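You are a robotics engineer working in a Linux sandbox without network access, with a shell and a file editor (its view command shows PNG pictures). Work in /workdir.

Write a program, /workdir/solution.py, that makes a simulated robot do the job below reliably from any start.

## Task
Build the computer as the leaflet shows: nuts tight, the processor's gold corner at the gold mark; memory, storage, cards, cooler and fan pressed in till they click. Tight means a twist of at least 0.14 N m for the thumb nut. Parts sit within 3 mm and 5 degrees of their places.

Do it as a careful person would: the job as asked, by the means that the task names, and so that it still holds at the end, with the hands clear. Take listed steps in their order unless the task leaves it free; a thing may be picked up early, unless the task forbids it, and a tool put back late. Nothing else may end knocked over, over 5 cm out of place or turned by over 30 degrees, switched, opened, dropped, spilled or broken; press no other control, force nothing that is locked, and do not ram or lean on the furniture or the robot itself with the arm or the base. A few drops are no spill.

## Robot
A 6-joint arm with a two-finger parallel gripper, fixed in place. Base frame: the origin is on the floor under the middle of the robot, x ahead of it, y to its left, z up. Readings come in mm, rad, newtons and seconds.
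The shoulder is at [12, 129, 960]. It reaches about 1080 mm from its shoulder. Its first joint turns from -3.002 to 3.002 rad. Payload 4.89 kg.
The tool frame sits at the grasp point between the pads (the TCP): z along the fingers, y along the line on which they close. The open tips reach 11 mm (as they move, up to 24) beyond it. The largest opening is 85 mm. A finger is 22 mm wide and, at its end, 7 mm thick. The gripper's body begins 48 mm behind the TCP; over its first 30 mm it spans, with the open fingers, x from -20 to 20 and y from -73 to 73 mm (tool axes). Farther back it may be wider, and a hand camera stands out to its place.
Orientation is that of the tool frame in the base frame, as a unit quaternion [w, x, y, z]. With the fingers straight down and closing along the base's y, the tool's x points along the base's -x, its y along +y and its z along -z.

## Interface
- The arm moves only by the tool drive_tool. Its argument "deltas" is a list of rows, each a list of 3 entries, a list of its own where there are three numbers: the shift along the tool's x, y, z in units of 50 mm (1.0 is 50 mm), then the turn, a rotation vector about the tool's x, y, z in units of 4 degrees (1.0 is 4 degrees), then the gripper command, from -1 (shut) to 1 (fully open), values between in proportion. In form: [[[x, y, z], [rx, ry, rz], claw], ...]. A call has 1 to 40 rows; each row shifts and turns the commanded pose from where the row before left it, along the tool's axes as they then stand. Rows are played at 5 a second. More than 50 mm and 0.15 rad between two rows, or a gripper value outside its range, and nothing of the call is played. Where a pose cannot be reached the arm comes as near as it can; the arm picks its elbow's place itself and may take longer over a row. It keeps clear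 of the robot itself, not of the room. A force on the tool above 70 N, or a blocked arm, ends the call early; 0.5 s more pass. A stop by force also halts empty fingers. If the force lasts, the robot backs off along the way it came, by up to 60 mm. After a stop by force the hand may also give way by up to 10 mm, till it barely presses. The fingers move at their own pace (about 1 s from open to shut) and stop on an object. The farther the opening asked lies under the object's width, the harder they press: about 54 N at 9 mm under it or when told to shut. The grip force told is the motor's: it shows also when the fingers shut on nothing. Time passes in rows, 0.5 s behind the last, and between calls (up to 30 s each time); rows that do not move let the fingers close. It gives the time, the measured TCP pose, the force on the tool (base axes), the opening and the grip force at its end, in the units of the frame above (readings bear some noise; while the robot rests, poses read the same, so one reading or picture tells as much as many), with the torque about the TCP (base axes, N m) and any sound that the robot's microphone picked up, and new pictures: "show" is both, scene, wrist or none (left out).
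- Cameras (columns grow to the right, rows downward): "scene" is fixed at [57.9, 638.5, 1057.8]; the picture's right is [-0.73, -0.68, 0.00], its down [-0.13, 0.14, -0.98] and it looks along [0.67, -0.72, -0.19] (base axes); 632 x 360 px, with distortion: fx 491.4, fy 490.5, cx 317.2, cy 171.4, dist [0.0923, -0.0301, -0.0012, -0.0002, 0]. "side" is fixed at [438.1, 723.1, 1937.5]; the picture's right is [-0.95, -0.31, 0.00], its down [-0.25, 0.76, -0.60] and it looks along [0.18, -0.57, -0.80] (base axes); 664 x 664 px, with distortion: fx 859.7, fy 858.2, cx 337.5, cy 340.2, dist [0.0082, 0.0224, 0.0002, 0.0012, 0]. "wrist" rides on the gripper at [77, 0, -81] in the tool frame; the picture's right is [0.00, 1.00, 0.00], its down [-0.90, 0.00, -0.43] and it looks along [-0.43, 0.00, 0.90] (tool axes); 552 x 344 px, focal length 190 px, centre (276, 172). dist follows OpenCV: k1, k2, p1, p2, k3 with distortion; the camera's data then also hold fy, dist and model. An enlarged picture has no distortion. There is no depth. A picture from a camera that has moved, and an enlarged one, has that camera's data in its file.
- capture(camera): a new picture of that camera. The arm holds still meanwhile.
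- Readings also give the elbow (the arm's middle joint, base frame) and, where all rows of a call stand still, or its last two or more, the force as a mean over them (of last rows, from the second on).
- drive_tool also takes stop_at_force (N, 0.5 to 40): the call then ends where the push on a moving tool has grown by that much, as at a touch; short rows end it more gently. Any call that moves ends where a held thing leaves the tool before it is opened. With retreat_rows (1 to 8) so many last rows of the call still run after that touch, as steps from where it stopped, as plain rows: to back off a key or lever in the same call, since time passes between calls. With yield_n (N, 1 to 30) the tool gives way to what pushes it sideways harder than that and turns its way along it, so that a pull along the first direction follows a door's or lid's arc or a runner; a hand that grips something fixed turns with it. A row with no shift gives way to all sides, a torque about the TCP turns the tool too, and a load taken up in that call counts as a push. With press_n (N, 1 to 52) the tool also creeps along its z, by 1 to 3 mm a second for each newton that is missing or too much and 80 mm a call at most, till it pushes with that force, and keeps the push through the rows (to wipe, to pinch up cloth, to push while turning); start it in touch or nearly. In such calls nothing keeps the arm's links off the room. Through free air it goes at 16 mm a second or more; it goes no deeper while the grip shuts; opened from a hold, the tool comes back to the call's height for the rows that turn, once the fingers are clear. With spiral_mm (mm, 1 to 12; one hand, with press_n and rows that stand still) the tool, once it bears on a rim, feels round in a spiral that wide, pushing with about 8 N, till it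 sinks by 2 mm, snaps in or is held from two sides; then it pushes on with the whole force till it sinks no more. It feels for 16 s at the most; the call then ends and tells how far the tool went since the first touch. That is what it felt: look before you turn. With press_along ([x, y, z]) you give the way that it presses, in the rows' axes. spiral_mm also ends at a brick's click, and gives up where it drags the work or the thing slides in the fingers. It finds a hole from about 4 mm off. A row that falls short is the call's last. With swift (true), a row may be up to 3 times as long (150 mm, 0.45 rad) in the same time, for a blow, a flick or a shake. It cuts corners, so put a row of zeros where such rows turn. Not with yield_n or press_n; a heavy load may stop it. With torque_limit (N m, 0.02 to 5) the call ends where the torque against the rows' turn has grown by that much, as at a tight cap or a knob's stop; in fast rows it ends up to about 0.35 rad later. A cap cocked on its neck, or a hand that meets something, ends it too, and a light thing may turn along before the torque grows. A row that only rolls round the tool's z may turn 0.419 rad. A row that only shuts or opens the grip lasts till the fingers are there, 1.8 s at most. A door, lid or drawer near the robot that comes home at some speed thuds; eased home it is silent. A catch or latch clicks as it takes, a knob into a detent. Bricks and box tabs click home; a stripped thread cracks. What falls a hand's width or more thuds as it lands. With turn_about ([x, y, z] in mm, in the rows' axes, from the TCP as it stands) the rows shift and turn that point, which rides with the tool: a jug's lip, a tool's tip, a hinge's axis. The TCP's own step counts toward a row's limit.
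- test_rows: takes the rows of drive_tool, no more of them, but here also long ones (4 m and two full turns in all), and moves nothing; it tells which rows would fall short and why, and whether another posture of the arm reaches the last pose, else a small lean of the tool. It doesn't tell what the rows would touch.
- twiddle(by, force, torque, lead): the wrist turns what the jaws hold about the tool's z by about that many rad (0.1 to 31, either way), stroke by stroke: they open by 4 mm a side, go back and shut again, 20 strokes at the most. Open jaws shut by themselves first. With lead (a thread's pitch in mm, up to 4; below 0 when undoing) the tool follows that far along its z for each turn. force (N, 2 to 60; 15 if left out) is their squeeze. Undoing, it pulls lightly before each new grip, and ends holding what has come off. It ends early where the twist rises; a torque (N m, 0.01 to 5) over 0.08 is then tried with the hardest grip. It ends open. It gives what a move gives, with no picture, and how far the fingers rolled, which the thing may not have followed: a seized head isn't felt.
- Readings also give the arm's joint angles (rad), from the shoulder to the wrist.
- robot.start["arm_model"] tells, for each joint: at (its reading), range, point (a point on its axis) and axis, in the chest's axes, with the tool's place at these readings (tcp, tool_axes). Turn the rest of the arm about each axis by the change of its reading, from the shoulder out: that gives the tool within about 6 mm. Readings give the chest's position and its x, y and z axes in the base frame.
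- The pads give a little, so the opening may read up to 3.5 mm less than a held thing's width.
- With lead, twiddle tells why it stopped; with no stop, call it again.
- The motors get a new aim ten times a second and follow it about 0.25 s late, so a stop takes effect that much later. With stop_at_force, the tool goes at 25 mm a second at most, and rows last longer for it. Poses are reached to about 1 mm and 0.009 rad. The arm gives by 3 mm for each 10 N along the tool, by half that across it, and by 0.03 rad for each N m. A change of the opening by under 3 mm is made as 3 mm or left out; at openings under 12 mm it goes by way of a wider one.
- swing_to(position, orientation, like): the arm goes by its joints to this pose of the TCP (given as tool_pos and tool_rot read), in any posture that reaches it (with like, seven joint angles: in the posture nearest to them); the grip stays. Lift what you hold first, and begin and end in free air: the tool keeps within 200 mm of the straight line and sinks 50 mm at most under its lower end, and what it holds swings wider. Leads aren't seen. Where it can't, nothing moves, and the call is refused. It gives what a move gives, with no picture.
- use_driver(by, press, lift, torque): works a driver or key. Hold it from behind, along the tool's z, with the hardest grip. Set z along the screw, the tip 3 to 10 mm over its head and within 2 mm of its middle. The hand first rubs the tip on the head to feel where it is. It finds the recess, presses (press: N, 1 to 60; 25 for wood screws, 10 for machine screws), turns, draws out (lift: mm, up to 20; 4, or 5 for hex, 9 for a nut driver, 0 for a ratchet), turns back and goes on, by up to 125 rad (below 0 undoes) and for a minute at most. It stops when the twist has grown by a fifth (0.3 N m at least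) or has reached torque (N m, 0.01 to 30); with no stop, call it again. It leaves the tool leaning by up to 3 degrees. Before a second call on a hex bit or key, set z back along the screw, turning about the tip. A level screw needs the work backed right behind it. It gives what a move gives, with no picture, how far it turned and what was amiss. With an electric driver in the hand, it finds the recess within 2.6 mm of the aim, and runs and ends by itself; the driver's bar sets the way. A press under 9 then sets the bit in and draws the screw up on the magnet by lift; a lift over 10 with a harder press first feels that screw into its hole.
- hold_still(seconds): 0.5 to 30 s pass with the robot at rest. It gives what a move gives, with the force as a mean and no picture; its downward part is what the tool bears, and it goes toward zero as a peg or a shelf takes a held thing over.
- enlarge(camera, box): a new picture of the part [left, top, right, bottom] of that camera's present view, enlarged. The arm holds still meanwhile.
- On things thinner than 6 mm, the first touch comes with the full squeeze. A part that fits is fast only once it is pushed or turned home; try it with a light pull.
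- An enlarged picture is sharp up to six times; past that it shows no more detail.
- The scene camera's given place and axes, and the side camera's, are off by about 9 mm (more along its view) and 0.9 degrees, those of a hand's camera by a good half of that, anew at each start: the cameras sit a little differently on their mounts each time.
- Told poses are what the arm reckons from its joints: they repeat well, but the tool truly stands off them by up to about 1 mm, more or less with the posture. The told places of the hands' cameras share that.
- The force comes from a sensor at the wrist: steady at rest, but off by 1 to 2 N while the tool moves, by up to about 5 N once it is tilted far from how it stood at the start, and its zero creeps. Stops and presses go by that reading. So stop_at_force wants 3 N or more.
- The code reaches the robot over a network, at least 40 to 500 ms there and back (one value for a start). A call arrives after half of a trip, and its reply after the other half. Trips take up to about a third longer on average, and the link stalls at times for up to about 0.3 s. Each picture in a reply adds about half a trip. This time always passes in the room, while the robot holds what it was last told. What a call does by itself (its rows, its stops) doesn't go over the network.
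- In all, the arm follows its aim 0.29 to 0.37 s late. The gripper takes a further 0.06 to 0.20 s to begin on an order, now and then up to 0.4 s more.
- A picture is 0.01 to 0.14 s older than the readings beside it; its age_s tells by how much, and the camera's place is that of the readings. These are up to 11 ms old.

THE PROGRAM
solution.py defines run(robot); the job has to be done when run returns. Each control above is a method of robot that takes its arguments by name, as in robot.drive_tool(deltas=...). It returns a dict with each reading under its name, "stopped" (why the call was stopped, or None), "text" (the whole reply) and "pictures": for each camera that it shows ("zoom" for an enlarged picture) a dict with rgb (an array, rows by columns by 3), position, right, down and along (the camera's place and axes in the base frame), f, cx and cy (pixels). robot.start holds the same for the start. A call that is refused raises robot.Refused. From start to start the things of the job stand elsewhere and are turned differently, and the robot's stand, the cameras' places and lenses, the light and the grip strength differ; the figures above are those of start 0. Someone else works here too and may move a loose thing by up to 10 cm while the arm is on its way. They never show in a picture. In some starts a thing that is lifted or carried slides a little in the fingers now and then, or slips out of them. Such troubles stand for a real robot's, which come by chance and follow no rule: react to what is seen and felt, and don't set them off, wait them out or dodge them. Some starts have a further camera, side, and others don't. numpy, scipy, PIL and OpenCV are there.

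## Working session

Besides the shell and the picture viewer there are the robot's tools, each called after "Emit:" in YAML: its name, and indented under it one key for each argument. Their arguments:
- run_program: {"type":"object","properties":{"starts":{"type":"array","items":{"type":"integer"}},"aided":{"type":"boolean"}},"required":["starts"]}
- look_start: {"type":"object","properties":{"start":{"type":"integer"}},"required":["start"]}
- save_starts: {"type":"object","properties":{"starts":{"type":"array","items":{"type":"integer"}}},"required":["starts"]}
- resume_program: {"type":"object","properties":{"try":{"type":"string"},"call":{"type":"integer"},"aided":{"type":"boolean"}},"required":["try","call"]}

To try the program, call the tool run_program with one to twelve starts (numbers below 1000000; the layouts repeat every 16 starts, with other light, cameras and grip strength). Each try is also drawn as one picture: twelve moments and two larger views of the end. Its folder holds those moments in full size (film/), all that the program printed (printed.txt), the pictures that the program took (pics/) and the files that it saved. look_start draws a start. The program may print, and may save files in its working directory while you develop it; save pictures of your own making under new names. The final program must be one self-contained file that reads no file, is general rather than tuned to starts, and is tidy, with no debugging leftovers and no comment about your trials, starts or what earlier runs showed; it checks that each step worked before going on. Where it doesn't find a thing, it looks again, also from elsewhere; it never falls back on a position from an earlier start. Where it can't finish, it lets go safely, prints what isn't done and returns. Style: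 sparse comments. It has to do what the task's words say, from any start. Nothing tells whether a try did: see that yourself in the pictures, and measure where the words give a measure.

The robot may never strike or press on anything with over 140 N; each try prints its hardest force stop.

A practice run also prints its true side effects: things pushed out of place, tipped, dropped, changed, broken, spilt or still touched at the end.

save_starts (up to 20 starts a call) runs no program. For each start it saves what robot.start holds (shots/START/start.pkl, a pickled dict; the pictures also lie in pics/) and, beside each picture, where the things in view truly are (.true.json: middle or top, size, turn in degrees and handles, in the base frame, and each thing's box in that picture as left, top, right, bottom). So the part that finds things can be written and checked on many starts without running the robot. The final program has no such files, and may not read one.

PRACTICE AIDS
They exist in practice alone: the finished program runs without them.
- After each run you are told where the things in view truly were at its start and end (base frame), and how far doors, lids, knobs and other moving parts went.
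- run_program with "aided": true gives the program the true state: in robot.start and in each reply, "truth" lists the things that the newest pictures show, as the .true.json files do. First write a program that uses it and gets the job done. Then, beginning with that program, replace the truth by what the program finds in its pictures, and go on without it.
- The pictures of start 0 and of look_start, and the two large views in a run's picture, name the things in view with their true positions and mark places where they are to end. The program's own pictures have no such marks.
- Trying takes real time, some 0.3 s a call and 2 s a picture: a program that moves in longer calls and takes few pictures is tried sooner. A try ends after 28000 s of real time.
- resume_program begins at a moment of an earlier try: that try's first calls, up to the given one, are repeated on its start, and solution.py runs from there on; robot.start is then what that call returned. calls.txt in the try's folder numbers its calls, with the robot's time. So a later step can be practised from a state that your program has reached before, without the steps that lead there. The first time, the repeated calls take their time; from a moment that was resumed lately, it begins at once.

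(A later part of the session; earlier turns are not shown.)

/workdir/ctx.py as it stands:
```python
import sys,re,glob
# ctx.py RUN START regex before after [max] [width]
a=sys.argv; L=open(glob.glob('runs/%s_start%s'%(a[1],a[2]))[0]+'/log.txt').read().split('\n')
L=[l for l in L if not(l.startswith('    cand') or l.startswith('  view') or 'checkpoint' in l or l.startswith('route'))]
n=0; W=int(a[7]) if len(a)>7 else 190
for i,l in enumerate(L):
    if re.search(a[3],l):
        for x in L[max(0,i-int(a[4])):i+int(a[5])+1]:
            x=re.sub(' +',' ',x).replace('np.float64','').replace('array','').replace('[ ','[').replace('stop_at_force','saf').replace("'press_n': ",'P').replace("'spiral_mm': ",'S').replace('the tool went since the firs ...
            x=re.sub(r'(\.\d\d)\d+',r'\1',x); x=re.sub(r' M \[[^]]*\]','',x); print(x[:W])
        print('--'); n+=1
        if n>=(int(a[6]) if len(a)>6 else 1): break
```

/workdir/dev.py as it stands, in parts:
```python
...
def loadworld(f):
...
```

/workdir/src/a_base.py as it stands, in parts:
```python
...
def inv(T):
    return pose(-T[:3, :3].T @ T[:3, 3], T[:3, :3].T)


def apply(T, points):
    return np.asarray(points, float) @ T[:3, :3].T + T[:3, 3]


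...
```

```bash
cd /workdir && cat src/h_job.py src/z_dev.py; cat exp/common.py exp/all.py exp/drop.py dev.py mk.sh
```

```text
# ---------------------------------------------------------------- the job

PRESSES = (20, 35, 52, 52)
TRIES = 6
OFFSETS = ((0, 0), (0, 0), (1.3, 0), (-1.3, 0), (0, 0), (0, 0), (0, 1), (0, -1), (2.6, 0), (-2.6, 0))
NUT_TORQUE, NUT_RUN, NUT_TRAVEL, TURNING_HEIGHT = 0.22, 39.0, 65.0, 5.5


class Thread:
    """A nut on its stud. Its axis is learnt from where the shut jaws find it."""

    def __init__(self, point, grip, first, last):
        self.point, self.grip, self.first, self.last = point + TURNING_HEIGHT * Z, grip, first, last
        self.weight, self.misses, self.twists, self.turned = 0.3 * np.eye(2), [1.0] * 3, [0.0] * 6, 0.0

    def yaw(self, tool):
        return self.first + 0.25 - (self.first + 0.25 - yaw_of(tool @ inv(self.grip.T))) % (2 * np.pi)

    def tool(self, yaw):
        return flat(*self.point, yaw) @ self.grip.T

    def arc(self, tool, end):
        yaw, step = self.yaw(tool), 0.4 if self.grip.T[2, 2] < -0.999 else 0.13
        path = [self.tool(a) for a in np.linspace(yaw, end, 2 + int(abs(end - yaw) / step))]
        return path[1:] if gap(tool, path[0])[0] < 0.3 and step < 0.2 else between(tool, path[0]) + path[1:]

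    def note(self, tool):
        across = unit(tool[:2, 1])
        miss = (apply(tool @ inv(self.grip.T), self.grip.point) - self.point)[:2] @ across
        self.weight = 0.7 * self.weight + 0.09 * np.eye(2) + np.outer(across, across)
        self.point[:2] += np.linalg.solve(self.weight, across * miss)
        self.misses.append(abs(miss))

    @property
    def tight(self):
        return np.mean(self.twists[-2:]) >= NUT_TORQUE or np.mean(self.twists[-6:]) >= 0.8 * NUT_TORQUE


class Builder(Handler):
    """Puts the parts in their seats. Due is the number of catches that should hold."""

    def __init__(self, robot):
        super().__init__(robot)
        self.seats, self.done, self.due = make_seats(), [], 0

    def goal(self, seat):
        return self.bench.parts[seat.base].T @ seat.T

    def height(self, goal):
        """How far the held part is above its goal."""
        return (self.arm.at @ self.hold)[2, 3] - goal[2, 3]

    def sight(self, seat, part, goal, T):
        """Views of a part at T and of its seat at the goal, and the goal as they show it."""
        arm, base = self.arm, self.bench.parts[seat.base]
        others, frame = self.bench.others(base, part) + [(part.shape, T)], inv(base.T) @ shift(*goal[:3, 3])
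        frame[:3, :3] = np.eye(3)
        points = np.r_[part.shape.corners(goal), part.shape.corners(T)]
        views = [arm.look_at(points, 22)]
        fit = Fit(base.shape, base.T, views[:1], (1, 1, 0.7, 0.002, 0.002, 0.004), others, frame)
        if base is not self.bench.tray:
            fit.search((1.5, 1.5, 0, 0, 0, 0), 0.75)
        fit.refine()
        say('base', base.name, (as_six(inv(base.T @ frame) @ fit.T @ frame) * (1, 1, 1, 1e3, 1e3, 1e3)).round(1), 'sup %.2f' % fit.support, fit.seen)  # dev
        if self.scene_known:
            far = arm.watch(points, 30)
            views += [far] * register(far, base.shape, fit.T, goal[:3, 3], 2, others)
        return views, fit.T @ seat.T @ inv(self.goal(seat)) @ goal

    def line_up(self, seat, goal, offset, doubt):
        """Brings the held part just above its guides, but for the offset, and returns the goal as seen from there."""
        arm, part = self.arm, self.held
        aside, rise, seen = shift(*seat.aside * self.goal(seat)[:3, 0]), seat.depth + 16, goal
        self.travel(lifted(aside @ self.bringing(goal, rise)))
        for _ in range(3):
            before = aside @ self.bringing(seen, rise)
            views, seen = self.sight(seat, part, goal, arm.at @ self.hold)
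            self.refit_held(views, doubt)
            distance, angle = gap(before, aside @ self.bringing(seen, rise))
            if distance < 2.5 and angle < 0.025:
                break
            arm.move(lifted(aside @ self.bringing(seen, rise)))
        if seat.aside:
            self.advance(aside @ self.bringing(seen, seat.depth + 6))
        if self.advance(self.bringing(seen @ shift(*offset), seat.depth + 5)):
            arm.move(arm.aim)
        return seen

    def sink(self, goal, force, idle):
        """Presses the held part down with that force till it clicks or goes no deeper."""
        arm = self.arm
        for _ in range(6):
            before = self.height(goal)
            arm.press(force, idle)
            resting = before - self.height(goal) < 1.5 and arm.force[2] - idle[2] > 0.6 * force
            if resting or self.height(goal) < -3 or arm.caught > self.due:
                break

    def drive_in(self, seat, goal, idle):
        """Presses harder and harder: a part that clicks till it does, if the grip is over its middle; others till they
        are inside."""
        central = seat.clicks and np.hypot(*self.grasp.point[:2]) < 20
        for force in PRESSES if seat.clicks else PRESSES[:seat.tab]:
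            inside = self.height(goal) < seat.inside
            on_mouth = seat.tab and self.height(goal) < seat.depth + 3
            if self.arm.caught > self.due or not (central if inside else on_mouth):
                break
            self.sink(goal, force, idle)

    def insert(self, seat, like):
        """Lowers the held part into its guides, feeling for them if it meets their rim, and presses it home.
        Like is its pose on its base."""
        arm, base = self.arm, self.bench.parts[seat.base]
        for attempt, offset in enumerate(OFFSETS if seat.tab else [(0, 0)] * 4):
            if attempt:
                self.track()
            if attempt == 4 and self.grasp.faces:
                self.slide_grip(self.grasp)
            seen = self.line_up(seat, base.T @ like, offset, attempt > 0)
            idle = arm.force.copy()
            arm.line(self.bringing(seen @ shift(*offset), -4), step=4, rest=1, stop_at_force=5)
            say('TOUCH', seat.name, 'height %.1f' % self.height(seen))  # dev
            if seat.inside < self.height(seen) < seat.depth - 3 and not seat.tab:
                self.sink(seen, 14, idle)
            if self.height(seen) > seat.inside and (attempt % 2 or not seat.tab):
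                arm.push(idle[2] + 11, 8, spiral_mm=3)
            self.drive_in(seat, seen, idle)
            arm.ease(idle)
            astray = np.linalg.norm((arm.at @ self.hold - seen)[:2, 3])
            say('RESULT', seat.name, 'astray %.1f' % astray, 'caught', arm.caught - self.due, 'height %.1f' % self.height(seen))  # dev
            if arm.caught > self.due or (self.height(seen) < seat.inside and astray < 4.5):
                return seen
            arm.move(raised(arm.aim, seat.depth + 7 - self.height(seen)), step=8)
        raise Failed('it would not go in')

    def press_on(self, part):
        """Presses on the top of a part in its seat with the shut fingertips, till it clicks."""
        arm, caught = self.arm, self.arm.caught
        place = Place(part, raised(part.T, 2), self.bench.obstacles(part), 30, FINGER_PRESSES[part.kind])
        stance = min(map(place.stance, place.choices), key=lambda stance: stance.cost + stance.grip.cost)
        say('PRESS_ON', part.name, stance.grip.label, stance.cost)  # dev
        if stance.cost < np.inf:
            arm.opening = 0
            self.travel(raised(stance.tool(), 28))
            idle = arm.force.copy()
            touched = not self.advance(raised(stance.tool(), -7))
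            for force in PRESSES:
                if touched and arm.caught <= caught:
                    arm.press(force, idle)
            arm.ease(idle)
            arm.move(raised(stance.tool(), 28))

    def reach_for(self, stance):
        """Brings the open jaws round a part that is in its seat."""
        self.come_near(stance)
        if not self.advance(stance.tool()):
            raise Failed('something is in the way')

    def secure(self, wanted, latest=()):
        """Presses on the latest parts till that many catches hold, and on the earlier ones if one was heard to come
        loose. False if that doesn't help."""
        earlier = [self.bench.parts[seat.name] for seat in reversed(self.done) if seat.clicks]
        for part in [*latest, *earlier, *latest] if self.arm.loosened else latest:
            if self.arm.caught < wanted:
                self.press_on(part)
        self.arm.loosened &= self.arm.caught < self.due
        return self.arm.caught >= wanted

    def seating(self, part):
        """The grips to seat a part with. Off its middle, a memory stick would go in with one end only."""
        return [grip for grip in usable(part) if grip.seats and not (part.kind == 'memory stick' and grip.point[0])]

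    def stroke(self, part, goal):
        """The grip that can turn the nut farthest about its stud, and the yaws where that turn begins and ends."""
        obstacles, best = self.bench.obstacles(part), (0.5, None, 0, 0)
        for grip in self.seating(part):
            first, last_roll = None, 0
            for yaw in bearing(goal[:3, 3]) + np.arange(3.2, -3.3, -0.2):
                tool = raised(flat(*goal[:3, 3], yaw), TURNING_HEIGHT) @ grip.T
                if strain(tool, grip.width, grip.opening, 20, obstacles) > 4:
                    first = None
                    continue
                roll = posture(tool)[0][5]
                first, last_roll = yaw if first is None or abs(roll - last_roll) > 1 else first, roll
                if first - yaw > best[0]:
                    best = first - yaw, grip, first, yaw
            if best[0] > 2.5:
                break
        say('STROKE', round(best[0], 1), best[1] and best[1].label)  # dev
        if best[1] is None:
            raise Failed('there is no room to turn it')
        return best[1:]

    def run_down(self, thread, idle):
        """One long stroke with a light grip; True if the nut begins to resist."""
        arm = self.arm
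        guard = {} if thread.grip.T[2, 2] < -0.999 else {'stop_at_force': 8}
        for _ in range(6):
            yaw = thread.yaw(arm.aim)
            end = max(thread.last, yaw - (1.6 if max(thread.misses[-3:]) > 0.5 else 7))
            whole = arm.play(thread.arc(arm.aim, end), torque_limit=0.25, **guard)
            thread.note(arm.at)
            thread.turned += yaw - thread.yaw(arm.at)
            twist = arm.moment(thread.point, idle)[2]
            say('twist %.2f turned %.1f miss %.1f' % (twist, thread.turned, thread.misses[-1]))  # dev
            if (whole and end == thread.last) or (not whole and twist > 0.09):
                break
        return twist > 0.09 or thread.turned > NUT_RUN

    def snug_up(self, thread, idle):
        """Short turns with the hardest grip; False if the nut turns out to be still free."""
        arm = self.arm
        for k, yaw in enumerate(np.arange(thread.first - 0.12, max(thread.last, thread.first - 2), -0.12)):
            arm.play([thread.tool(yaw)])
            thread.turned += 0.12
            thread.twists.append(arm.moment(thread.point, idle)[2])
            say('snug %.2f' % thread.twists[-1])  # dev
            if thread.tight or (k > 0 and max(thread.twists[-2:]) < 0.08):
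                break
        return max(thread.twists[-2:]) >= 0.08

    def tighten(self, part, thread):
        """Screws the nut down, stroke by stroke, till it is tight."""
        arm, grip, snug, doubts = self.arm, thread.grip, False, 2
        if np.linalg.norm(apply(arm.at, grip.pads[:3, 3]) - thread.point) > 25:
            self.reach_for(Stance(grip, flat(*thread.point, thread.first)))
        for stroke in range(100):
            arm.opening = grip.opening
            arm.glide([arm.aim] + thread.arc(arm.aim, thread.first))
            idle = arm.force, arm.torque
            arm.grip(0 if snug else grip.width - 3)
            if arm.width < grip.width - 2.5:
                part.fixed = False
                part.forget()
                raise Failed('it is not on its stud')
            thread.note(arm.at)
            thread.point[2] -= 1.0 * (stroke == 0)
            snug = self.snug_up(thread, idle) if snug else self.run_down(thread, idle)
            thread.point[2] += 1.0 * (stroke == 0)
            if thread.tight and thread.turned < 0.75 * NUT_RUN and doubts:
                thread.point[2] += 1.5
                thread.twists, snug, doubts = [0.0] * 6, False, doubts - 1
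            if thread.tight or thread.turned > NUT_TRAVEL:
                break
        say('NUT turned %.1f' % thread.turned, np.round(thread.twists[-4:], 2), (thread.point - part.T[:3, 3]).round(1))  # dev
        arm.grip(grip.opening)
        if not thread.tight:
            raise Failed('it would not get tight')

    def inspect(self, seat, part):
        """Looks at the part in its seat. If it is seen to lie otherwise, it counts as loose again."""
        goal = part.T
        views, seen = self.sight(seat, part, goal, goal)
        level = inv(pose(rotation=seen[:3, :3]))
        fit = Fit(part.shape, seen, views, (1, 1, 3, 0.03, 0.03, 0.02), self.bench.others(part), level)
        fit.search((1, 1, 5, 0, 0, 0), 1).refine()
        distance, angle = gap(seen, fit.T)
        say('INSPECT', part.name, (as_six(inv(seen @ level) @ fit.T @ level) * (1, 1, 1, 1e3, 1e3, 1e3)).round(1), 'sup %.2f q %.2f' % (fit.support, fit.quality()), [len(h) for h in fit.hits])  # dev
        if fit.support > 0.5 and distance < 2.2 and angle < 0.07:
            if part is self.bench.board:
                part.T = flat(*fit.T[:3, 3], yaw_of(fit.T))
        elif not seat.clicks and part.kind != 'nut':
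            self.look_around(goal[:3, 3])
            goal = part.T
            if self.examine(part, goal):
                off = min(np.max(np.divide(gap(goal @ S, part.T), (3, 0.08 if part.fold else 0.3))) for S in part.alike)
                say('EXAMINED', part.name, round(off, 2))  # dev
                if off > 1:
                    part.fixed = False
                    raise Failed('it is not in its seat')
                part.T = goal

    def choose(self, part, goal):
        """Makes the nearest of the like loose parts the one for this seat."""
        like = [other for other in self.bench.loose() if other.kind == part.kind and other.T is not None]
        if not part.fold and part in like:
            nearest = min(like, key=lambda other: gap(other.T, goal)[0])
            part.T, part.last, nearest.T, nearest.last = nearest.T, nearest.last, part.T, part.last

    def install(self, seat):
        part, base, goal = self.bench.parts[seat.name], self.bench.parts[seat.base], self.goal(seat)
        stroke = self.stroke(part, goal) if part.kind == 'nut' else None
        if not part.fixed:
            self.choose(part, goal)
            like = self.fetch(part, goal, seat.depth + 16, stroke[:1] if stroke else self.seating(part))
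            like = seat.T @ inv(goal) @ (flat(*goal[:3, 3], stroke[1]) if stroke else like)
            seen = self.insert(seat, like)
            self.let_go(min(5, self.grasp.gape))
            found, part.T, part.fixed = part.T, base.T @ like, True
< truncated lines 290-332 >
...ed('a catch has come loose')
                checkpoint(self, 'done ' + seat.name)  # dev
                return
            except Failed as error:
                say('MISHAP', seat.name, repr(error))  # dev
                reason = error
                if isinstance(error, Lost):
                    self.note_loss()
                checkpoint(self, 'mishap ' + seat.name)  # dev
        raise Failed(f'{seat.name}: {reason}')

    def withdraw(self):
        """Puts down what is held and takes the hand clear of the work."""
        try:
            if self.held is not None:
                self.put_away()
        except Failed:
            if self.held is not None:
                self.arm.least_width = 0
                self.arm.line(raised(self.arm.aim, -150), step=5, stop_at_force=4)
                self.let_go(6)
        self.arm.line(lifted(self.arm.aim @ shift(z=-30), 120))


def run(robot):
    builder = Builder(robot)
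    try:
        builder.survey()
        for seat in builder.seats:
            builder.complete(seat)
    except Failed as error:
        print('Stopped:', error)
    left = [seat.name for seat in builder.seats if seat not in builder.done]
    print('Not done: ' + ', '.join(left) if left else 'All parts are in place.')
    try:
        builder.withdraw()
    except Failed as error:
        print('The hand could not be withdrawn:', error)


import pickle, time, base64, zlib
_TRUTH=[]; _L=open('log.txt','w'); _N=[0]; _T0=time.time(); _CALLS=[0]; LENSES={}
np.set_printoptions(precision=2,suppress=True,linewidth=200)
def say(*a):
    print(*a,file=_L); _L.flush()
def world(b):
    a=b.arm
    return dict(calls=_CALLS[0],arm={k:getattr(a,k) for k in('aim','at','opening','settled','least_width','caught')},cams={c.name:dict(c.__dict__) for c in (a.wrist,a.scene)},
           parts={n:(p.T,p.fixed,p.last,p.racked) for n,p in b.bench.parts.items()},leaflet=b.bench.scenery[0][1] if b.bench.scenery else None,
           held=b.held and b.held.name,hold=b.hold,grasp=b.grasp and b.grasp.__dict__,scene_known=b.scene_known,due=b.due,done=[s.name for s in b.done])
def log(kind,*a):
    if kind=='play':
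        arm,part,opt=a; e=arm.at[:3,3]-part[-1][:3,3]; r=part[-1][:3,:3]@as_six(inv(part[-1])@arm.at)[3:]
        extra=[l for l in arm.text.split('\n') if l.split(':')[0] not in('time','tool_pos','tool_rot','ft_force','mean force','wrist_torque','width','grip_force','joint angles','elbow','chest position','chest axes','stops so far',"joints allow a turn about the tool's z of")]
        opt={k:round(v,2) for k,v in opt.items() if k!='press_along'}
        say('  #%d %s n%d at %s e %s %s F %s M %s w %.1f g %.0f %s %s'%(_CALLS[0],arm.text.split('\n')[0][6:],len(part)-1,arm.at[:3,3].round(1),e.round(1),(r*1000).round().astype(int),arm.force.round(1),arm.torque,arm.width,arm.grip_force,opt or '',' | '.join(extra).replace("the force on the tool changed by as much as was asked; the commanded pose now lies on the row's line, as far along as the tool got",'touch')))
    elif kind=='look':
        arm,v=a[:2]; v.n=_CALLS[0]
        if _TRUTH: pickle.dump(_TRUTH[0],open('t%03d.pkl'%v.n,'wb'))
        ok,buf=cv2.imencode('.png',v.rgb)
        pickle.dump(dict(png=buf,f=v.f,centre=v.centre,told=v.told,tool=v.tool,width=arm.width,mount=v.mount.copy(),white=v.white.copy(),far=len(a)>2),open('v%03d.pkl'%v.n,'wb'))
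        say('  view',v.n,'f %.0f'%v.f,'far'*(len(a)>2))
    elif kind in('held','fallen'):
        b=a[0]; d=world(b); d['views']=[(v.n,v.mount.copy()) for v in a[-1]]; d['part']=b.held.name if kind=='held' else a[1].name
        pickle.dump(d,open('%s%03d.pkl'%(kind[0],_CALLS[0]),'wb'))
    elif kind=='truth':
        b=a[0]; part=b.held
        if not _TRUTH: return
        c=part.shape.corners(np.eye(4)); mid=(c.min(0)+c.max(0))/2; est=apply(part.T,mid)
        things=[t for t in _TRUTH[0] if 'centre' in t and t['name']=={'nut':'thumb nut'}.get(part.kind,part.kind)]
        if things:
            t=min(things,key=lambda t:np.linalg.norm(t['centre']-est)); R=b.arm.at[:3,:3]
            say('TRUE',part.name,'vs nominal',((t['centre']-apply(b.arm.at@inv(b.grasp.T),mid))@R).round(1),'vs hold',((t['centre']-est)@R).round(1),'tilt',t['tilt'])
    else: say(kind,*a)
class Counting:
    def __init__(self,robot): self._r=robot
    def __getattr__(self,k):
        v=getattr(self._r,k)
        if k in('start','Refused'): return v
        def call(**kw):
            _CALLS[0]+=1
            r=v(**kw)
            if r.get('truth'): _TRUTH[:]=[r['truth']]
            return r
        return call
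def checkpoint(b,name):
    pickle.dump(world(b),open('cp%03d.pkl'%_CALLS[0],'wb')); say('== checkpoint',_CALLS[0],name,'cpu %.0f'%time.process_time())
def unpack(blob):
    d=pickle.loads(zlib.decompress(base64.b64decode(blob)))
    for n,c in d['cams'].items():
        T=c['told']; LENSES[n]=dict(rgb=np.zeros((int(c['size'][1]),int(c['size'][0]),3)),f=c['f'],cx=c['centre'][0],cy=c['centre'][1],dist=c['distortion'],position=T[:3,3],right=T[:3,0],down=T[:3,1],along=T[:3,2])
    return d
def restore(b,d):
    _CALLS[0]=d['calls']
    for k,v in d['arm'].items(): setattr(b.arm,k,v)
    for c in (b.arm.wrist,b.arm.scene): c.__dict__.update(d['cams'][c.name])
    for n,v in d['parts'].items(): p=b.bench.parts[n]; p.T,p.fixed,p.last,p.racked=v
    if d['leaflet'] is not None: b.bench.scenery=[(leaflet_shape(),d['leaflet'])]
    b.scene_known,b.due,b.done=d['scene_known'],d['due'],[s for s in b.seats if s.name in d['done']]
    if d['held']:
        b.held,b.hold=b.bench.parts[d['held']],d['hold']; b.grasp=min(GRIPS[b.held.kind],key=lambda g:np.abs(g.T-d['grasp']['T']).sum())
import traceback
def begin(robot):
    d=unpack(STATE) if STATE else None
    b=Builder(Counting(robot))
    if d: restore(b,d)
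    return b,b.arm,b.bench.parts,{s.name:s for s in b.seats}
def attempt(b,seat):
    say('START',seat.name)
    try:
        b.complete(seat); return True
    except Exception as e:
        say('FAILED',seat.name,repr(e)); checkpoint(b,'failed'); print('FAILED',seat.name,repr(e)[:80])
        if not isinstance(e,Failed): say(traceback.format_exc())
        try: b.withdraw()
        except Exception: say(traceback.format_exc())
        b.bench.parts[seat.name].fixed=True; b.due=b.arm.caught
        return False
def now(b): return float(b.arm.text.split('\n')[0][6:])
def seeded(robot): return np.random.default_rng(int(abs(robot.start['pictures']['scene']['position'][0])*100))
def shortcut(b,S):
    b.survey(); checkpoint(b,'surveyed')
    S['mainboard'].T=np.eye(4); S['mainboard'].depth=STUD_TOP
    return attempt(b,S['mainboard'])
def dropper(b,rng,lo=15,hi=170):
    arm=b.arm; play=arm.play; st=dict(name=None,left=0)
    def wrapped(path,**o):
        if b.held is not None and b.held.name==st['name'] and arm.least_width>0:
            d=np.cumsum([gap(A,B)[0] for A,B in zip([arm.aim]+path,path)])
            if d[-1]>st['left']:
                k=int(np.searchsorted(d,st['left']))+1; st['name']=None
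                play(path[:k],**o); arm.least_width=0; w=arm.opening
                arm.grip(b.grasp.width+4); say('FORCED DROP',b.held.name,arm.at[:3,3].round()); play([raised(arm.aim,12),raised(arm.aim,25)]); arm.grip(w)
                raise Lost('forced')
            st['left']-=d[-1]
        return play(path,**o)
    arm.play=wrapped
    def arm_it(name): st.update(name=name,left=rng.uniform(lo,hi))
    return arm_it
class TimeUp(BaseException): pass
def capped(b,limit):
    read=b.arm.read
    def wrapped(reply):
        read(reply)
        if reply['time']>limit: raise TimeUp
    b.arm.read=wrapped
def run(robot):
    b,arm,P,S=begin(robot)
    if not STATE: b.survey(); checkpoint(b,'surveyed')
    for s in b.seats:
        if s not in b.done and not attempt(b,s) and s.name in('mainboard',): break
    b.withdraw(); say('END',len(b.done)); print('done',len(b.done))
def run(robot):
    b,arm,P,S=begin(robot); rng=seeded(robot); capped(b,800); res=[]
    try:
        if not shortcut(b,S): return
        drop=dropper(b,rng); names=['memory stick 1','memory stick 2','network card','graphics card','drive']
        names=names[rng.integers(2):]
        for i,n in enumerate(names):
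            if rng.random()<0.8: drop(n)
            res.append((n,attempt(b,S[n])))
    except TimeUp: say('TIMEUP')
    print(res)
import pickle, glob, sys, os, time, json
from PIL import Image, ImageDraw
from util import sheet
def log(*a): pass
def say(*a): pass
def checkpoint(*a): pass
LENSES={}
for f in sorted(glob.glob('/workdir/src/[a-y]_*.py')): exec(compile(open(f).read(),f,'exec'))
np.set_printoptions(precision=2,suppress=True,linewidth=160)
def draw(view,items,k=1,others=(),crop=None):
    im=cv2.resize(view.rgb,None,fx=k,fy=k,interpolation=cv2.INTER_CUBIC); allp=[]
    for i,(s,T) in enumerate(items):
        pts,_=view.outline(s,T,list(others)+[it for j,it in enumerate(items) if j!=i])
        uv=(view.project(apply(T,pts))+0.5)*k-0.5; allp.append(uv)
        for u in uv: cv2.circle(im,tuple(np.round(u*16).astype(int)),12,[(255,0,255),(0,255,255),(255,255,0)][i%3],-1,cv2.LINE_AA,4)
    if crop is not None and len(np.vstack(allp)):
        a=np.vstack(allp); lo=np.maximum(a.min(0)-crop,0).astype(int); hi=(a.max(0)+crop).astype(int); im=im[lo[1]:hi[1],lo[0]:hi[0]]
    return im
def rectify(view,T,x0,x1,y0,y1,s,step=10):
    xs=x0+(np.arange(int((x1-x0)*s))+.5)/s; ys=y1-(np.arange(int((y1-y0)*s))+.5)/s
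    Xg,Yg=np.meshgrid(xs,ys); uv=view.project(apply(T,np.stack([Xg,Yg,0*Xg],-1))).astype(np.float32)
    im=Image.fromarray(cv2.remap(view.rgb,uv,None,cv2.INTER_CUBIC)); d=ImageDraw.Draw(im)
    for x in range(int(np.ceil(x0/step))*step,int(x1)+1,step):
        d.text(((x-x0)*s-6,2),str(x),fill='red')
        for y in range(int(np.ceil(y0/step))*step,int(y1)+1,step): d.rectangle([(x-x0)*s-1,(y1-y)*s-1,(x-x0)*s,(y1-y)*s],fill='red')
    for y in range(int(np.ceil(y0/step))*step,int(y1)+1,step): d.text((2,(y1-y)*s-5),str(y),fill='red')
    return np.array(im)
def tri(obs):
    A=np.zeros((3,3));b=np.zeros(3)
    for v,uv in obs:
        c=v.camera; d=unit(c[:3,:3]@np.r_[(np.array(uv)-v.centre)/v.f,1]); M=np.eye(3)-np.outer(d,d); A+=M; b+=M@c[:3,3]
    return np.linalg.solve(A,b)
def fitdims(build,P,fits,fixed=(),widths=(1.5,1,.6,.4,.25,.2),prior=3.0):
    """build(P)->Shape; fits: list of Fit (each own pose). Optimises dims and poses."""
    P=dict(P); P0=dict(P); keys=[k for k in P if k not in fixed]
    for w in widths:
      for it in range(2):
        s=build(P); D=[]
        for k in keys:
            for e in (1e-4,-1e-4):
                s2=build({**P,k:P[k]+e})
                if len(s2.points)==len(s.points): break
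            D.append(((s2.points-s.points)/e,(s2.bulge-s.bulge)/e))
        n=len(keys); N=n+6*len(fits); H=np.zeros((N,N)); g=np.zeros(N)
        for j,f in enumerate(fits):
            f.shape=s
            for v in f.views:
                eye=apply(inv(f.T),v.camera[:3,3]); side=np.cross(s.tangents,unit(s.points-eye)); side/=np.maximum(np.linalg.norm(side,axis=1),1e-6)[:,None]
                allp=s.points+s.bulge[:,None]*side
                pts,tan=v.outline(s,f.T,f.others)
                if not len(pts): continue
                from scipy.spatial import cKDTree
                idx=cKDTree(np.c_[allp,s.tangents]).query(np.c_[pts,tan])[1]
                uv,nr,sc,off,st=v.edges_near(f.T,pts,tan,3*w+.5)
                miss=off*sc[:,None]; wt=st/(st+6)*np.exp(-.5*(miss/np.maximum(w,.7*sc)[:,None])**2); b=wt.argmax(1); r=np.arange(len(pts)); miss=miss[r,b]; wt=wt[r,b]/.25
                tc=inv(v.camera)@f.T; loc=apply(tc,pts); own=np.c_[nr,-(nr*loc[:,:2]).sum(1)/loc[:,2]]@tc[:3,:3]
                J=np.zeros((len(pts),N))
                for i,(dp,db) in enumerate(D): J[:,i]=((dp[idx]+db[idx,None]*side[idx])*own).sum(1)
                J[:,n+6*j:n+6*j+6]=np.c_[own,np.cross(pts,own)]
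                H+=J.T@(J*wt[:,None]); g+=J.T@(miss*wt)
            sl=slice(n+6*j,n+6*j+6); H[sl,sl]+=np.diag(f.slack**-2); g[sl]-=as_six(inv(f.start)@f.T)/f.slack**2
        H[:n,:n]+=np.eye(n)/prior**2; g[:n]-=np.array([P[k]-P0[k] for k in keys])/prior**2
        d=np.linalg.solve(H,g)
        for i,k in enumerate(keys): P[k]+=d[i]
        for j,f in enumerate(fits): f.T=f.T@nudge(d[n+6*j:n+6*j+6])
    sg=np.sqrt(np.diag(np.linalg.inv(H)))
    print(' '.join('%s=%.2f%s'%(k,P[k],'?' if sg[i]>.3 else '') for i,k in enumerate(keys)))
    for f in fits: f.shape=build(P)
    return P
def B(P,n): return [P[n+k] for k in('x0','x1','y0','y1')]
def mk(**kw):
    P={}
    for n,v in kw.items():
        if np.isscalar(v): P[n]=float(v)
        else:
            for k,x in zip(('x0','x1','y0','y1','z1','z0'),v): P[n+k]=float(x)
    return P
def last(): return sorted(glob.glob('/workdir/runs/*'))[-1]
def loadview(run,n,mount=None,white=None):
    d=pickle.load(open('%s/v%03d.pkl'%(run,n),'rb')); T=d['told']
    scr=robot_screens(d['tool'],d['width']) if d.get('far') else [(hand_shape(round(d['width'])),d['tool'])]
    v=View(dict(rgb=cv2.imdecode(d['png'],1),f=d['f'],cx=d['centre'][0]+.5,cy=d['centre'][1]+.5,position=T[:3,3],right=T[:3,0],down=T[:3,1],along=T[:3,2]),d['tool'],scr,d['mount'] if mount is None else mount,d.get('white',np.ones(3)) if white is None else white); v.n=n
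    return v
class Blank: pass
def loadworld(f):
    d=pickle.load(open(f,'rb')); run=os.path.dirname(f)
    b=Builder.__new__(Builder); b.bench=Bench(); b.arm=Arm.__new__(Arm); b.seats=make_seats(); b.held=b.grasp=b.hold=None
    for k,v in d['arm'].items(): setattr(b.arm,k,v)
    for n,v in d['parts'].items(): p=b.bench.parts[n]; p.T,p.fixed,p.last,p.racked=v
    if d['leaflet'] is not None: b.bench.scenery=[(leaflet_shape(),d['leaflet'])]
    b.scene_known,b.due,b.done=d['scene_known'],d['due'],[s for s in b.seats if s.name in d['done']]
    if d['held']: b.held,b.hold=b.bench.parts[d['held']],d['hold']; b.grasp=min(GRIPS[b.held.kind],key=lambda g:np.abs(g.T-d['grasp']['T']).sum())
    return b,[loadview(run,n,m) for n,m in d.get('views',[])],b.bench.parts.get(d.get('part'))
def truth(s):
    return json.load(open('/workdir/shots/%d/pics/000_side.true.json'%(s%16)))['things']
import re
def cp(s,word,k=0,batch='022'):
    run='runs/%s_start%d'%(batch,s)
    n=[int(l.split()[2]) for l in open(run+'/log.txt') if l.startswith('== checkpoint') and word in l][k]
    d=pickle.load(open(run+'/cp%03d.pkl'%n,'rb')); d['views']=[]; d['part']='tray'; pickle.dump(d,open('/tmp/cp.pkl','wb'))
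    return loadworld('/tmp/cp.pkl')[0]
#!/bin/bash
# mk.sh exp.py [checkpoint.pkl] : dev build = src + dev layer + experiment (overrides run); STATE holds the checkpoint
cat src/[a-z]_*.py > solution.py
if [ -n "$2" ]; then python3 -c "import zlib,base64;print('STATE=%r'%base64.b64encode(zlib.compress(open('$2','rb').read())))" >> solution.py; else echo "STATE=None" >> solution.py; fi
cat exp/common.py $1 >> solution.py; python3 -m py_compile solution.py
```

```bash
cd /workdir && sed -n 283,340p src/h_job.py; cat st.py | head -40; cat exp/mock.py | head -80; nproc; free -g | head -2
```

```text
        if not part.fixed:
            self.choose(part, goal)
            like = self.fetch(part, goal, seat.depth + 16, stroke[:1] if stroke else self.seating(part))
            like = seat.T @ inv(goal) @ (flat(*goal[:3, 3], stroke[1]) if stroke else like)
            seen = self.insert(seat, like)
            self.let_go(min(5, self.grasp.gape))
            found, part.T, part.fixed = part.T, base.T @ like, True
            if stroke:
                part.T = pose(np.r_[found[:2, 3], seen[2, 3]])
        if stroke:
            self.tighten(part, Thread(part.T[:3, 3], *stroke))
            part.T = self.goal(seat)
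        self.retreat()
        self.track()
        if seat.clicks and not self.secure(self.due + 1, [part]):
            part.T = part.last = part.T @ turn(Y, np.pi * (part.kind == 'fan'))
            part.fixed = False
            raise Failed('it would not click')
        self.due = max(self.due, self.arm.caught)
        self.inspect(seat, part)
        if part is self.bench.board or not self.scene_known:
            self.place_scene_camera()

    def regroup(self, seat):
        """Gets the hand empty and free after a mishap, and looks at how things stand."""
        arm, part = self.arm, self.bench.parts[seat.name]
        if seat.clicks and arm.caught > self.due:
            if self.held is not None:
                self.let_go(5)
            part.T, part.fixed = self.goal(seat), True
        if self.held is not None:
            self.put_away()
        else:
            if arm.width > max(1, arm.opening + 1):
                arm.grip(arm.width + 5)
            arm.move(lifted(arm.aim @ shift(z=-30), 20))
        if part.T is not None:
            self.look_around(self.goal(seat)[:3, 3])

    def complete(self, seat):
        """Does one step of the leaflet, and sets about it anew after a mishap."""
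        for attempt in range(TRIES):
            try:
                if attempt:
                    self.regroup(seat)
                if seat not in self.done:
                    self.install(seat)
                    self.done.append(seat)
                if not self.secure(self.due):
                    raise Failed('a catch has come loose')
                checkpoint(self, 'done ' + seat.name)  # dev
                return
            except Failed as error:
                say('MISHAP', seat.name, repr(error))  # dev
                reason = error
                if isinstance(error, Lost):
                    self.note_loss()
                checkpoint(self, 'mishap ' + seat.name)  # dev
import sys,re,glob
# st.py BATCH [starts]: one line a part
for f in sorted(glob.glob('runs/%s_start*/log.txt'%sys.argv[1])):
    s=f.split('start')[1].split('/')[0]
    if len(sys.argv)>2 and s not in sys.argv[2:]: continue
    out=[];t=0;prev=''
    for l in open(f):
        l=l.rstrip().replace('np.float64','')
        if l.startswith('  #'): t=float(l.split()[1]); continue
        w=None
        if l.startswith('START'): w='\n  %d %s:'%(t,l[6:].replace('memory stick','m'))
        elif l.startswith('FORCED'): w='DROP'
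        elif l.startswith('MISHAP'): w='!'+re.search(r"\('(.*)'\)",l).group(1)[:22]
        elif l.startswith('PLAN'):
            m=re.search(r"'([xyz])'\), (-?\d+).* ([\d.]+) (True|False)",l); w='P(%s%s %s%s)'%(m.group(1),m.group(2),m.group(3),'' if m.group(4)=='True' else '>') if m else 'P-'
        elif l.startswith('RESULT'): w='R%s/%s'%(l.split()[-3],l.split()[-1])
        elif l.startswith('SLIDE'): w='S'
        elif l.startswith('PRESS_ON'): w='PO'
        elif l.startswith('DRAG'): w='DRAG'
        elif l.startswith('FAILED'): w='FAILED'
        elif l.startswith('TIMEUP'): w='TIMEUP'
        if w and w!=prev and not (w in('P-','!found no way to grip i') and '!found no way to grip i' in out[-3:]): out.append(w)
        if w: prev=w
    print(s,' '.join(out))
"""kinematic mock: checks plans, routes and reach without pictures"""
from dev import *
import dev, traceback
from exp.plan_test import bench_from
class Fake:
    class Refused(Exception): pass
    def __init__(s): s.T=pose((444.8,284.7,1085.5))@DOWN; s.w=85.; s.t=0; s.calls=0; s.b=None; s.grabw=0; s.worst=(99,''); s.turned=0; s.tq=0; s.F=0; s.tag=''
    def reply(s,stopped=None,text=''):
        x,y,z,w=Rotation.from_matrix(s.T[:3,:3]).as_quat()
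        return dict(tool_rot=[w,x,y,z],tool_pos=s.T[:3,3],width=s.w,text=text,stopped=stopped,ft_force=[0.,0.,s.F],wrist_torque=[0.,0.,s.tq*(s.w<=s.grabw)],grip_force=0)
    def drive_tool(s,deltas,**o):
        s.calls+=1; s.t+=.8; b=s.b; text=''; s.F=o.get('press_n',0)
        assert 1<=len(deltas)<=40
        for d,r,c in deltas:
            d=np.array(d)*50; r=np.array(r)*4*DEG; lim=.419 if np.abs(r[:2]).max()<1e-3 else .15
            if np.linalg.norm(d)>50 or np.linalg.norm(r)>lim: raise s.Refused('row %s %s'%(d,r))
            A=s.T; s.T=s.T@nudge(np.r_[d,r]); s.t+=.2; want=(c+1)*42.5; s.w=max(want,s.grabw) if want<s.grabw else want
            p=posture(s.T)
            if p is None or abs(p[0][5])>3.05: print('   UNREACH',s.tag,s.T[:3,3].round(),s.T[:3,2].round(2))
            if s.tag.startswith('tighten') and want<s.grabw:
                s.turned-=wrap(yaw_of(s.T@inv(A))); s.tq=max(0,(s.turned-38)*.3)
                if 'torque_limit' in o and s.tq>.25: return s.reply('torque')
            if s.floor is not None and b.held is not None and 'stop_at_force' in o and (s.T@b.hold)[2,3]<s.floor:
                s.T=raised(s.T,s.floor-(s.T@b.hold)[2,3]); return s.reply('touch')
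            if p is not None and 'stop_at_force' not in o and 'press_n' not in o and not s.tag.startswith('tighten'):
                c=clearance(robot_boxes(s.T,s.w),b.bench.obstacles(b.held,s.target),5)
                if c<s.worst[0]: s.worst=(round(c,1),s.tag)
        if o.get('press_n',0)>30 and s.clicks: text='heard: snap'; s.clicks=False
        return s.reply(None,text)
class Mock(Builder):
    def __init__(s,bench):
        f=Fake(); f.floor=f.target=None; f.clicks=False; pic=dict(rgb=np.zeros((9,9,3)),f=1,cx=0,cy=0,position=(0,0,0),right=X,down=Y,along=Z)
        f.start=dict(f.reply(),pictures=dict(wrist=pic,scene=pic)); super().__init__(f); s.f=f; f.b=s; s.bench=bench; s.legs=[]
        s.arm.look_at=lambda *a:None
    def confirm(s,*a): return True
    def review(s,v): pass
    def track(s): pass
    def press_on(s,part): s.f.clicks=True; super().press_on(part); s.arm.caught=max(s.arm.caught,s.due+1)
    def lower(s,goal): s.f.floor=goal[2,3]; r=super().lower(goal); s.f.floor=None; return r
    def refit_held(s,v,d=0): s.held.T=s.arm.at@s.hold
    def sight(s,seat,part,goal,T): return [],goal
    def inspect(s,*a): pass
    def place_scene_camera(s): pass
    def touch_down(s,part,st): s.arm.line(st.tool(),stop_at_force=3); return True
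    def take(s,part,st):
        s.f.tag='take '+part.name; s.f.target=part; s.legs.append((part.name,st.grip.label,round(st.lean/DEG))); return super().take(part,st)
    def close_on(s,part,st): s.f.grabw=st.grip.width; return super().close_on(part,st)
    def set_down(s,goal): s.f.tag='set_down '+s.held.name; s.f.floor=goal[2,3]; super().set_down(goal); s.f.floor=None
    def insert(s,seat,goal):
        s.f.tag='insert '+seat.name; s.f.floor=s.goal(seat)[2,3]+(6 if 'nut' in seat.name else 0); s.f.clicks=seat.clicks; r=super().insert(seat,goal); s.f.floor=None; return r
    def tighten(s,part,th): s.f.tag='tighten '+part.name; s.f.turned=0; super().tighten(part,th); s.f.tq=0
CPS={int(r[-2:])%16:sorted(glob.glob(r+'/cp*.pkl'))[0] for r in glob.glob('/workdir/runs/020_start*')}
def whole(k):
    b=Mock(bench_from(CPS[k])); t0=time.time()
    def say(*a):
        if a[0] in('MISHAP','SLIDE_GRIP') or (a[0]=='route' and a[3]<-2): print('  ',*a,b.f.tag)
    dev.say=say
    for s in b.seats:
        try: b.complete(s)
        except Failed as e: print('  FAILED',e); b.withdraw(); b.bench.parts[s.name].fixed=True
    b.withdraw()
    print('   leans',[l for l in b.legs if l[2]]); extra=[l[0] for l,m in zip(b.legs,b.legs[1:]) if l[0]==m[0]]+(['PSU moved'] if sum(l[0]=='power supply' for l in b.legs)>1 else [])
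    print('layout',k,'time %.0f calls %d cpu %.0f'%(b.f.t,b.f.calls,time.time()-t0),'worst',b.f.worst,extra,flush=True)
2
               total        used        free      shared  buff/cache   available
Mem:               3           0           3           0           0           3
```

```bash
cd /workdir && cp -r src src_v8 && python3 st.py 027 | cut -c1-260; for s in 226 227 229 238; do echo == $s; grep -n "was not found" runs/027_start$s/log.txt | head -3; ls runs/027_start$s/f*.pkl | xargs -n1 basename | tr '\n' ' '; done
```

```text
224 
  47 mainboard: P(x0 0.1) R0/1.6 
  112 m 1: P(y0 0.2) DROP !forced P- !found no way to grip i FAILED 
  378 m 2: P(y0 2.5) DROP !forced P- !found no way to grip i FAILED 
  615 network card: P(y0 0.5) DROP !forced P(z0 15.8>) P(y0 2.9) TIMEUP
226 
  42 mainboard: P(x0 0.1) R0/0.8 
  101 m 2: P(y0 5.6) R1/0.4 
  140 network card: P(y0 4.4) DROP !forced P- !found no way to grip i FAILED 
  398 graphics card: P(y22 24.0) DROP !forced !it was not found TIMEUP
227 
  43 mainboard: P(x0 0.7) R0/1.1 
  106 m 2: P(y0 3.1) DROP !forced P- !found no way to grip i FAILED 
  367 network card: P(y0 0.4) DROP !forced !it was not found TIMEUP
228 
  41 mainboard: P(x0 0.6) R0/1.3 
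  126 m 1: P(y-8 10.2) DROP !forced P- !found no way to grip i FAILED 
  394 m 2: P(y2 5.7) DROP !forced P- !found no way to grip i FAILED 
  648 network card: P(y0 1.1) R1/-0.5 
  690 graphics card: P(y6 10.7) DROP !forced P- !found no way to grip i TIMEUP
229 
  41 mainboard: P(x0 0.4) R0/2.6 
  102 m 1: P(y-14 15.6) P(y0 0.2) DROP !forced !it was not found P(z0 13.5>) P(y0 3.0) R1/0.1 
  410 m 2: P(y2 8.7) DROP !forced P- !found no way to grip i FAILED 
  663 network card: P(y0 0.4) DROP !forced !it was not found TIMEUP
230 
  45 mainboard: P(x0 0.6) R0/0.5 
  109 m 1: P(y0 3.7) DROP !forced P- !found no way to grip i FAILED 
  336 m 2: P(y12 17.2) P(y-12 18.1) P(y12 19.8) P(y-12 20.2) P(y12 21.8) P(y-12 22.1) P(y12 23.8) P(y-12 24.1) !it could not be grippe P(y12 25.8) P(y-12 26.1) P(y12 27.8) P(y-12 28.0) DROP !forced TIMEUP
232 
  45 mainboard: P(x0 0.4) R0/1.0 
  130 m 2: P(y0 3.1) DROP !forced P(z0 23.4>) P(z0 15.4>) P(z0 15.7>) P(y0 3.5) R1/-0.8 
  358 network card: P(y0 0.4) DROP !forced P(z0 14.8>) P(z0 14.9>) P(z0 15.0>) P(z0 15.4>) P(z0 16.8>) TIMEUP
233 
  43 mainboard: P(x0 0.4) R0/1.6 
  108 m 1: P(y0 0.2) R1/0.4 
  151 m 2: P(y0 6.5) DROP !forced P(z0 17.6>) P(y0 6.4) R1/-1.5 
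  360 network card: P(y0 1.6) R1/-1.2 
  407 graphics card: P(y6 9.9) DROP !forced P(z0 24.2>) P(z0 14.2>) P(y0 3.6) R1/-0.8 
  685 drive: P(y0 4.1) DROP !forced P(z0 14.8>) P(z0 14.3>) TIMEUP
234 
  42 mainboard: P(x0 5.7>) P(x0 0.2) R0/1.6 
  142 m 2: P(y0 3.0) R1/-0.4 
  187 network card: P(y0 0.5) DROP !forced P(z0 17.3>) P(z0 15.6>) P(z0 17.3>) P(y0 4.3) R1/-2.0 
  394 graphics card: P(y0 0.5) DROP !forced P(y0 0.5) R1/0.0 
  539 drive: P(y0 0.3) DROP !forced P(z0 13.8>) P(y0 3.2) R0/1.6
236 
  48 mainboard: P(x0 5.6>) P(x0 0.1) R0/2.5 
  145 m 1: P(y0 0.2) DROP !forced P- !found no way to grip i FAILED 
  394 m 2: FAILED 
  592 network card: P(y0 0.5) R1/1.1 
  628 graphics card: P(y0 0.5) DROP !forced P(y0 0.5) R1/-1.2 
  781 drive: P(y0 0.3) TIMEUP
237 
  40 mainboard: P(x0 0.3) R0/1.4 
  101 m 1: P(y0 0.5) DROP !forced P- !found no way to grip i FAILED 
  358 m 2: P(y0 3.6) DROP !forced P- !found no way to grip i FAILED 
  612 network card: P(y0 3.0) DROP !forced P(z0 26.7>) P(z0 14.3>) TIMEUP
238 
  40 mainboard: P(x0 0.2) R0/1.4 
  119 m 2: P(y0 2.9) DROP !forced P- !found no way to grip i FAILED 
  355 network card: P(y0 0.5) DROP !forced P(z0 22.8>) P(z0 14.3>) P(y0 4.0) R1/-0.4 
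  607 graphics card: P(y0 3.1) DROP !forced !it was not found TIMEUP
== 226
525:MISHAP graphics card Failed('it was not found')
616:MISHAP graphics card Failed('it was not found')
707:MISHAP graphics card Failed('it was not found')
f087.pkl f093.pkl f128.pkl f146.pkl f153.pkl f171.pkl f178.pkl f196.pkl == 227
441:MISHAP network card Failed('it was not found')
512:MISHAP network card Failed('it was not found')
583:MISHAP network card Failed('it was not found')
f064.pkl f070.pkl f102.pkl f120.pkl f127.pkl f146.pkl f165.pkl f184.pkl == 229
292:MISHAP memory stick 1 Failed('it was not found')
655:MISHAP network card Failed('it was not found')
f078.pkl f084.pkl f091.pkl f097.pkl f151.pkl f157.pkl f189.pkl f208.pkl == 238
668:MISHAP graphics card Failed('it was not found')
f076.pkl f082.pkl f114.pkl f120.pkl f193.pkl f199.pkl f217.pkl f224.pkl 
```

```bash
cd /workdir && cat > nf.py <<'E'
from dev import *
import dev
cases=[(226,128),(227,102),(229,78),(229,189),(238,193)]
ims=[]
for s,n in cases:
    b,views,part=loadworld('runs/027_start%d/f%03d.pkl'%(s,n))
    print(s,n,part.name,len(views),apply(inv(b.bench.rack.T),apply(part.last,part.shape.middle)))
    ims+= [v.rgb for v in views]
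im=np.vstack([np.hstack([cv2.resize(x,(460,287),interpolation=cv2.INTER_AREA) for x in ims[i:i+3]]) for i in range(0,len(ims),3)])
Image.fromarray(im).save('/tmp/a.png')
E
python3 nf.py; python3 ctx.py 027 226 "FORCED DROP graphics" 0 45 1 170 | cut -c1-170 | grep -v "^ *view" | head -50
```

```text
226 128 graphics card 3 [-59.06  60.   146.29]
227 102 network card 3 [-176.36  -29.93  120.59]
229 78 memory stick 1 3 [  0.56 -67.87 115.03]
229 189 network card 3 [-71.28  17.9  122.66]
238 193 graphics card 3 [-15.78  56.4  151.49]
FORCED DROP graphics card [952. -401. 908.]
 #120 445.8 n2 at [952.3 -401.3 932.9] e [-0.5 -0.3 -0.8] [1 4 3] F [-0.4 -0.4 -0.4] w 20.1 g 0 
 #121 447.3 n2 at [952.3 -401.4 932.9] e [-0.5 -0.4 -0.8] [1 4 3] F [-0.5 -0.3 -0.6] w 0.0 g 41 
MISHAP graphics card Lost('forced')
 #122 448.6 n3 at [944. -387.4 978. ] e [-0.1 -0.6 -0.7] [1 4 3] F [-0.5 -0.5 -0.3] w 0.0 g 41 
 #123 456.4 n29 at [847. -418.7 945. ] e [0.3 0.4 -0. ] [-2 3 -6] F [0. 0.6 0.1] w 85.3 g 0 
 #125 460.9 n18 at [855.2 -399.4 945.1] e [0.1 -0.2 0.1] [2 1 1] F [0.3 0.3 -0.3] w 85.3 g 0 
 #127 465.4 n18 at [866.5 -380.6 945.1] e [0.5 -0. 0.1] [1 -2 1] F [-0.4 0.3 0.1] w 85.3 g 0 
 #129 500.6 n22 at [715. -548.9 1070.8] e [-0.6 0.6 -0.2] [2 -6 -1] F [0.1 0.6 0.2] w 85.3 g 0 
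 #132 503.7 n10 at [720.5 -301.6 1070.2] e [0.1 0.5 -0.3] [2 -6 -1] F [0.2 0.7 0. ] w 85.3 g 0 
 #135 506.5 n9 at [722. -52. 1069.8] e [-0.1 0.1 -0.1] [-4 2 -1] F [0.6 0.9 -0.1] w 85.3 g 0 
 #138 509.3 n9 at [724.5 197.8 1069.7] e [0.7 -0.1 0.3] [-4 2 -1] F [0.2 1.1 -0.1] w 85.3 g 0 
follow mainboard [0.57 -0.54 -0. -0. 0. 0.01] sup 0.86 0.86 7023
follow rack [-0.02 0.47 -0. -0. 0. -0.01] sup 0.87 0.84 1334
confirm pad [0.16 0.12 0. 0. -0. 0. ] sup 0.97 q 0.91 643
confirm processor [0.18 -0.09 0. -0. 0. 0. ] sup 0.88 q 0.71 1414
confirm storage module [0.12 -0.16 0. -0. -0. -0. ] sup 0.93 q 0.92 468
confirm fan [0.1 0.19 0. -0. 0. -0. ] sup 0.85 q 0.56 1090
blades [0.58 0.36 0.35 0.4 ]
confirm power supply [-0.13 -0.04 0. -0. 0. -0. ] sup 0.98 q 0.98 1133
confirm memory stick 1 [0.88 -0. -0. 0. -0. -0. ] sup 0.76 q 0.71 799
confirm drive [-0.11 0.06 0. 0. -0. -0.02] sup 0.95 q 0.75 727
confirm nut 1 [0.06 0.3 0. -0. -0. -0. ] sup 0.96 q 0.91 708
confirm spacer 1 [-0. 0.09 0. -0. -0. -0. ] sup 0.97 q 0.96 467
confirm nut 2 [0.15 0.32 0. -0. 0. -0. ] sup 0.94 q 0.90 548
confirm spacer 2 [0.18 0.04 0. -0. -0. 0. ] sup 0.92 q 0.92 436
confirm nut 3 [-0.01 0.72 0. -0. -0. -0. ] sup 0.95 q 0.88 548
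confirm spacer 3 [0.12 0.26 0. 0. 0. -0. ] sup 0.98 q 0.76 218
confirm nut 4 [0.21 -0.08 0. -0. -0. 0. ] sup 0.91 q 0.88 548
confirm spacer 4 [0.18 0.25 0. 0. -0. 0. ] sup 0.99 q 0.80 380
confirm cooler [0.38 0.44 0. 0. 0. -0. ] sup 0.85 q 0.84 984
found graphics card None
 #141 544.1 n19 at [901.8 -340.2 873.4] e [0.3 -0.6 -0.1] [2 1 -3] F [0.4 1.2 -0.2] w 85.3 g 0 
 #143 549.0 n20 at [907. -320.9 873.4] e [-0.2 -0.3 -0.1] [2 -2 2] F [0.6 0.2 0.6] w 85.3 g 0 
 #145 553.9 n20 at [915.6 -302.4 873.2] e [0.1 0.1 -0.3] [2 1 -3] F [0.1 0.7 0.1] w 85.3 g 0 
MISHAP graphics card Failed('it was not found')
 #147 562.1 n3 at [903.9 -298.7 923.2] e [-0.3 -0.2 -0.2] [1 1 -3] F [0.4 1.1 -0.6] w 85.3 g 0 
 #148 569.3 n32 at [846.5 -419. 943.6] e [-0.2 0.1 -1.4] [3 2 1] F [0.4 1. 0.2] w 85.3 g 0 
 #150 573.8 n18 at [854.8 -399.6 944.2] e [-0.3 -0.4 -0.8] [2 0 -3] F [-0.2 0.3 0.1] w 85.3 g 0 
 #152 578.3 n18 at [865.8 -380.8 944.1] e [-0.2 -0.2 -0.9] [2 1 -2] F [0. 0.8 0.3] w 85.3 g 0 
 #154 613.5 n22 at [715.6 -549.6 1070.2] e [-0. -0.1 -0.8] [2 -2 1] F [0.4 0.6 -0.2] w 85.3 g 0 
 #157 616.6 n10 at [720. -301.8 1070.7] e [-0.4 0.3 0.2] [2 -2 1] F [0.4 1.1 -0.3] w 85.3 g 0 
 #160 619.4 n9 at [721.7 -52.5 1069.9] e [-0.4 -0.4 -0. ] [2 -2 1] F [0.4 1.1 -0.1] w 85.3 g 0 
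 #163 622.2 n9 at [723.2 197.6 1069.1] e [-0.6 -0.3 -0.3] [2 -2 1] F [0.4 1.4 -0.2] w 85.3 g 0 
follow mainboard [0.64 -0.61 -0. -0. 0. 0.01] sup 0.85 0.85 6972
follow rack [0.09 0.33 -0. -0. 0. -0. ] sup 0.84 0.82 1342
--
```

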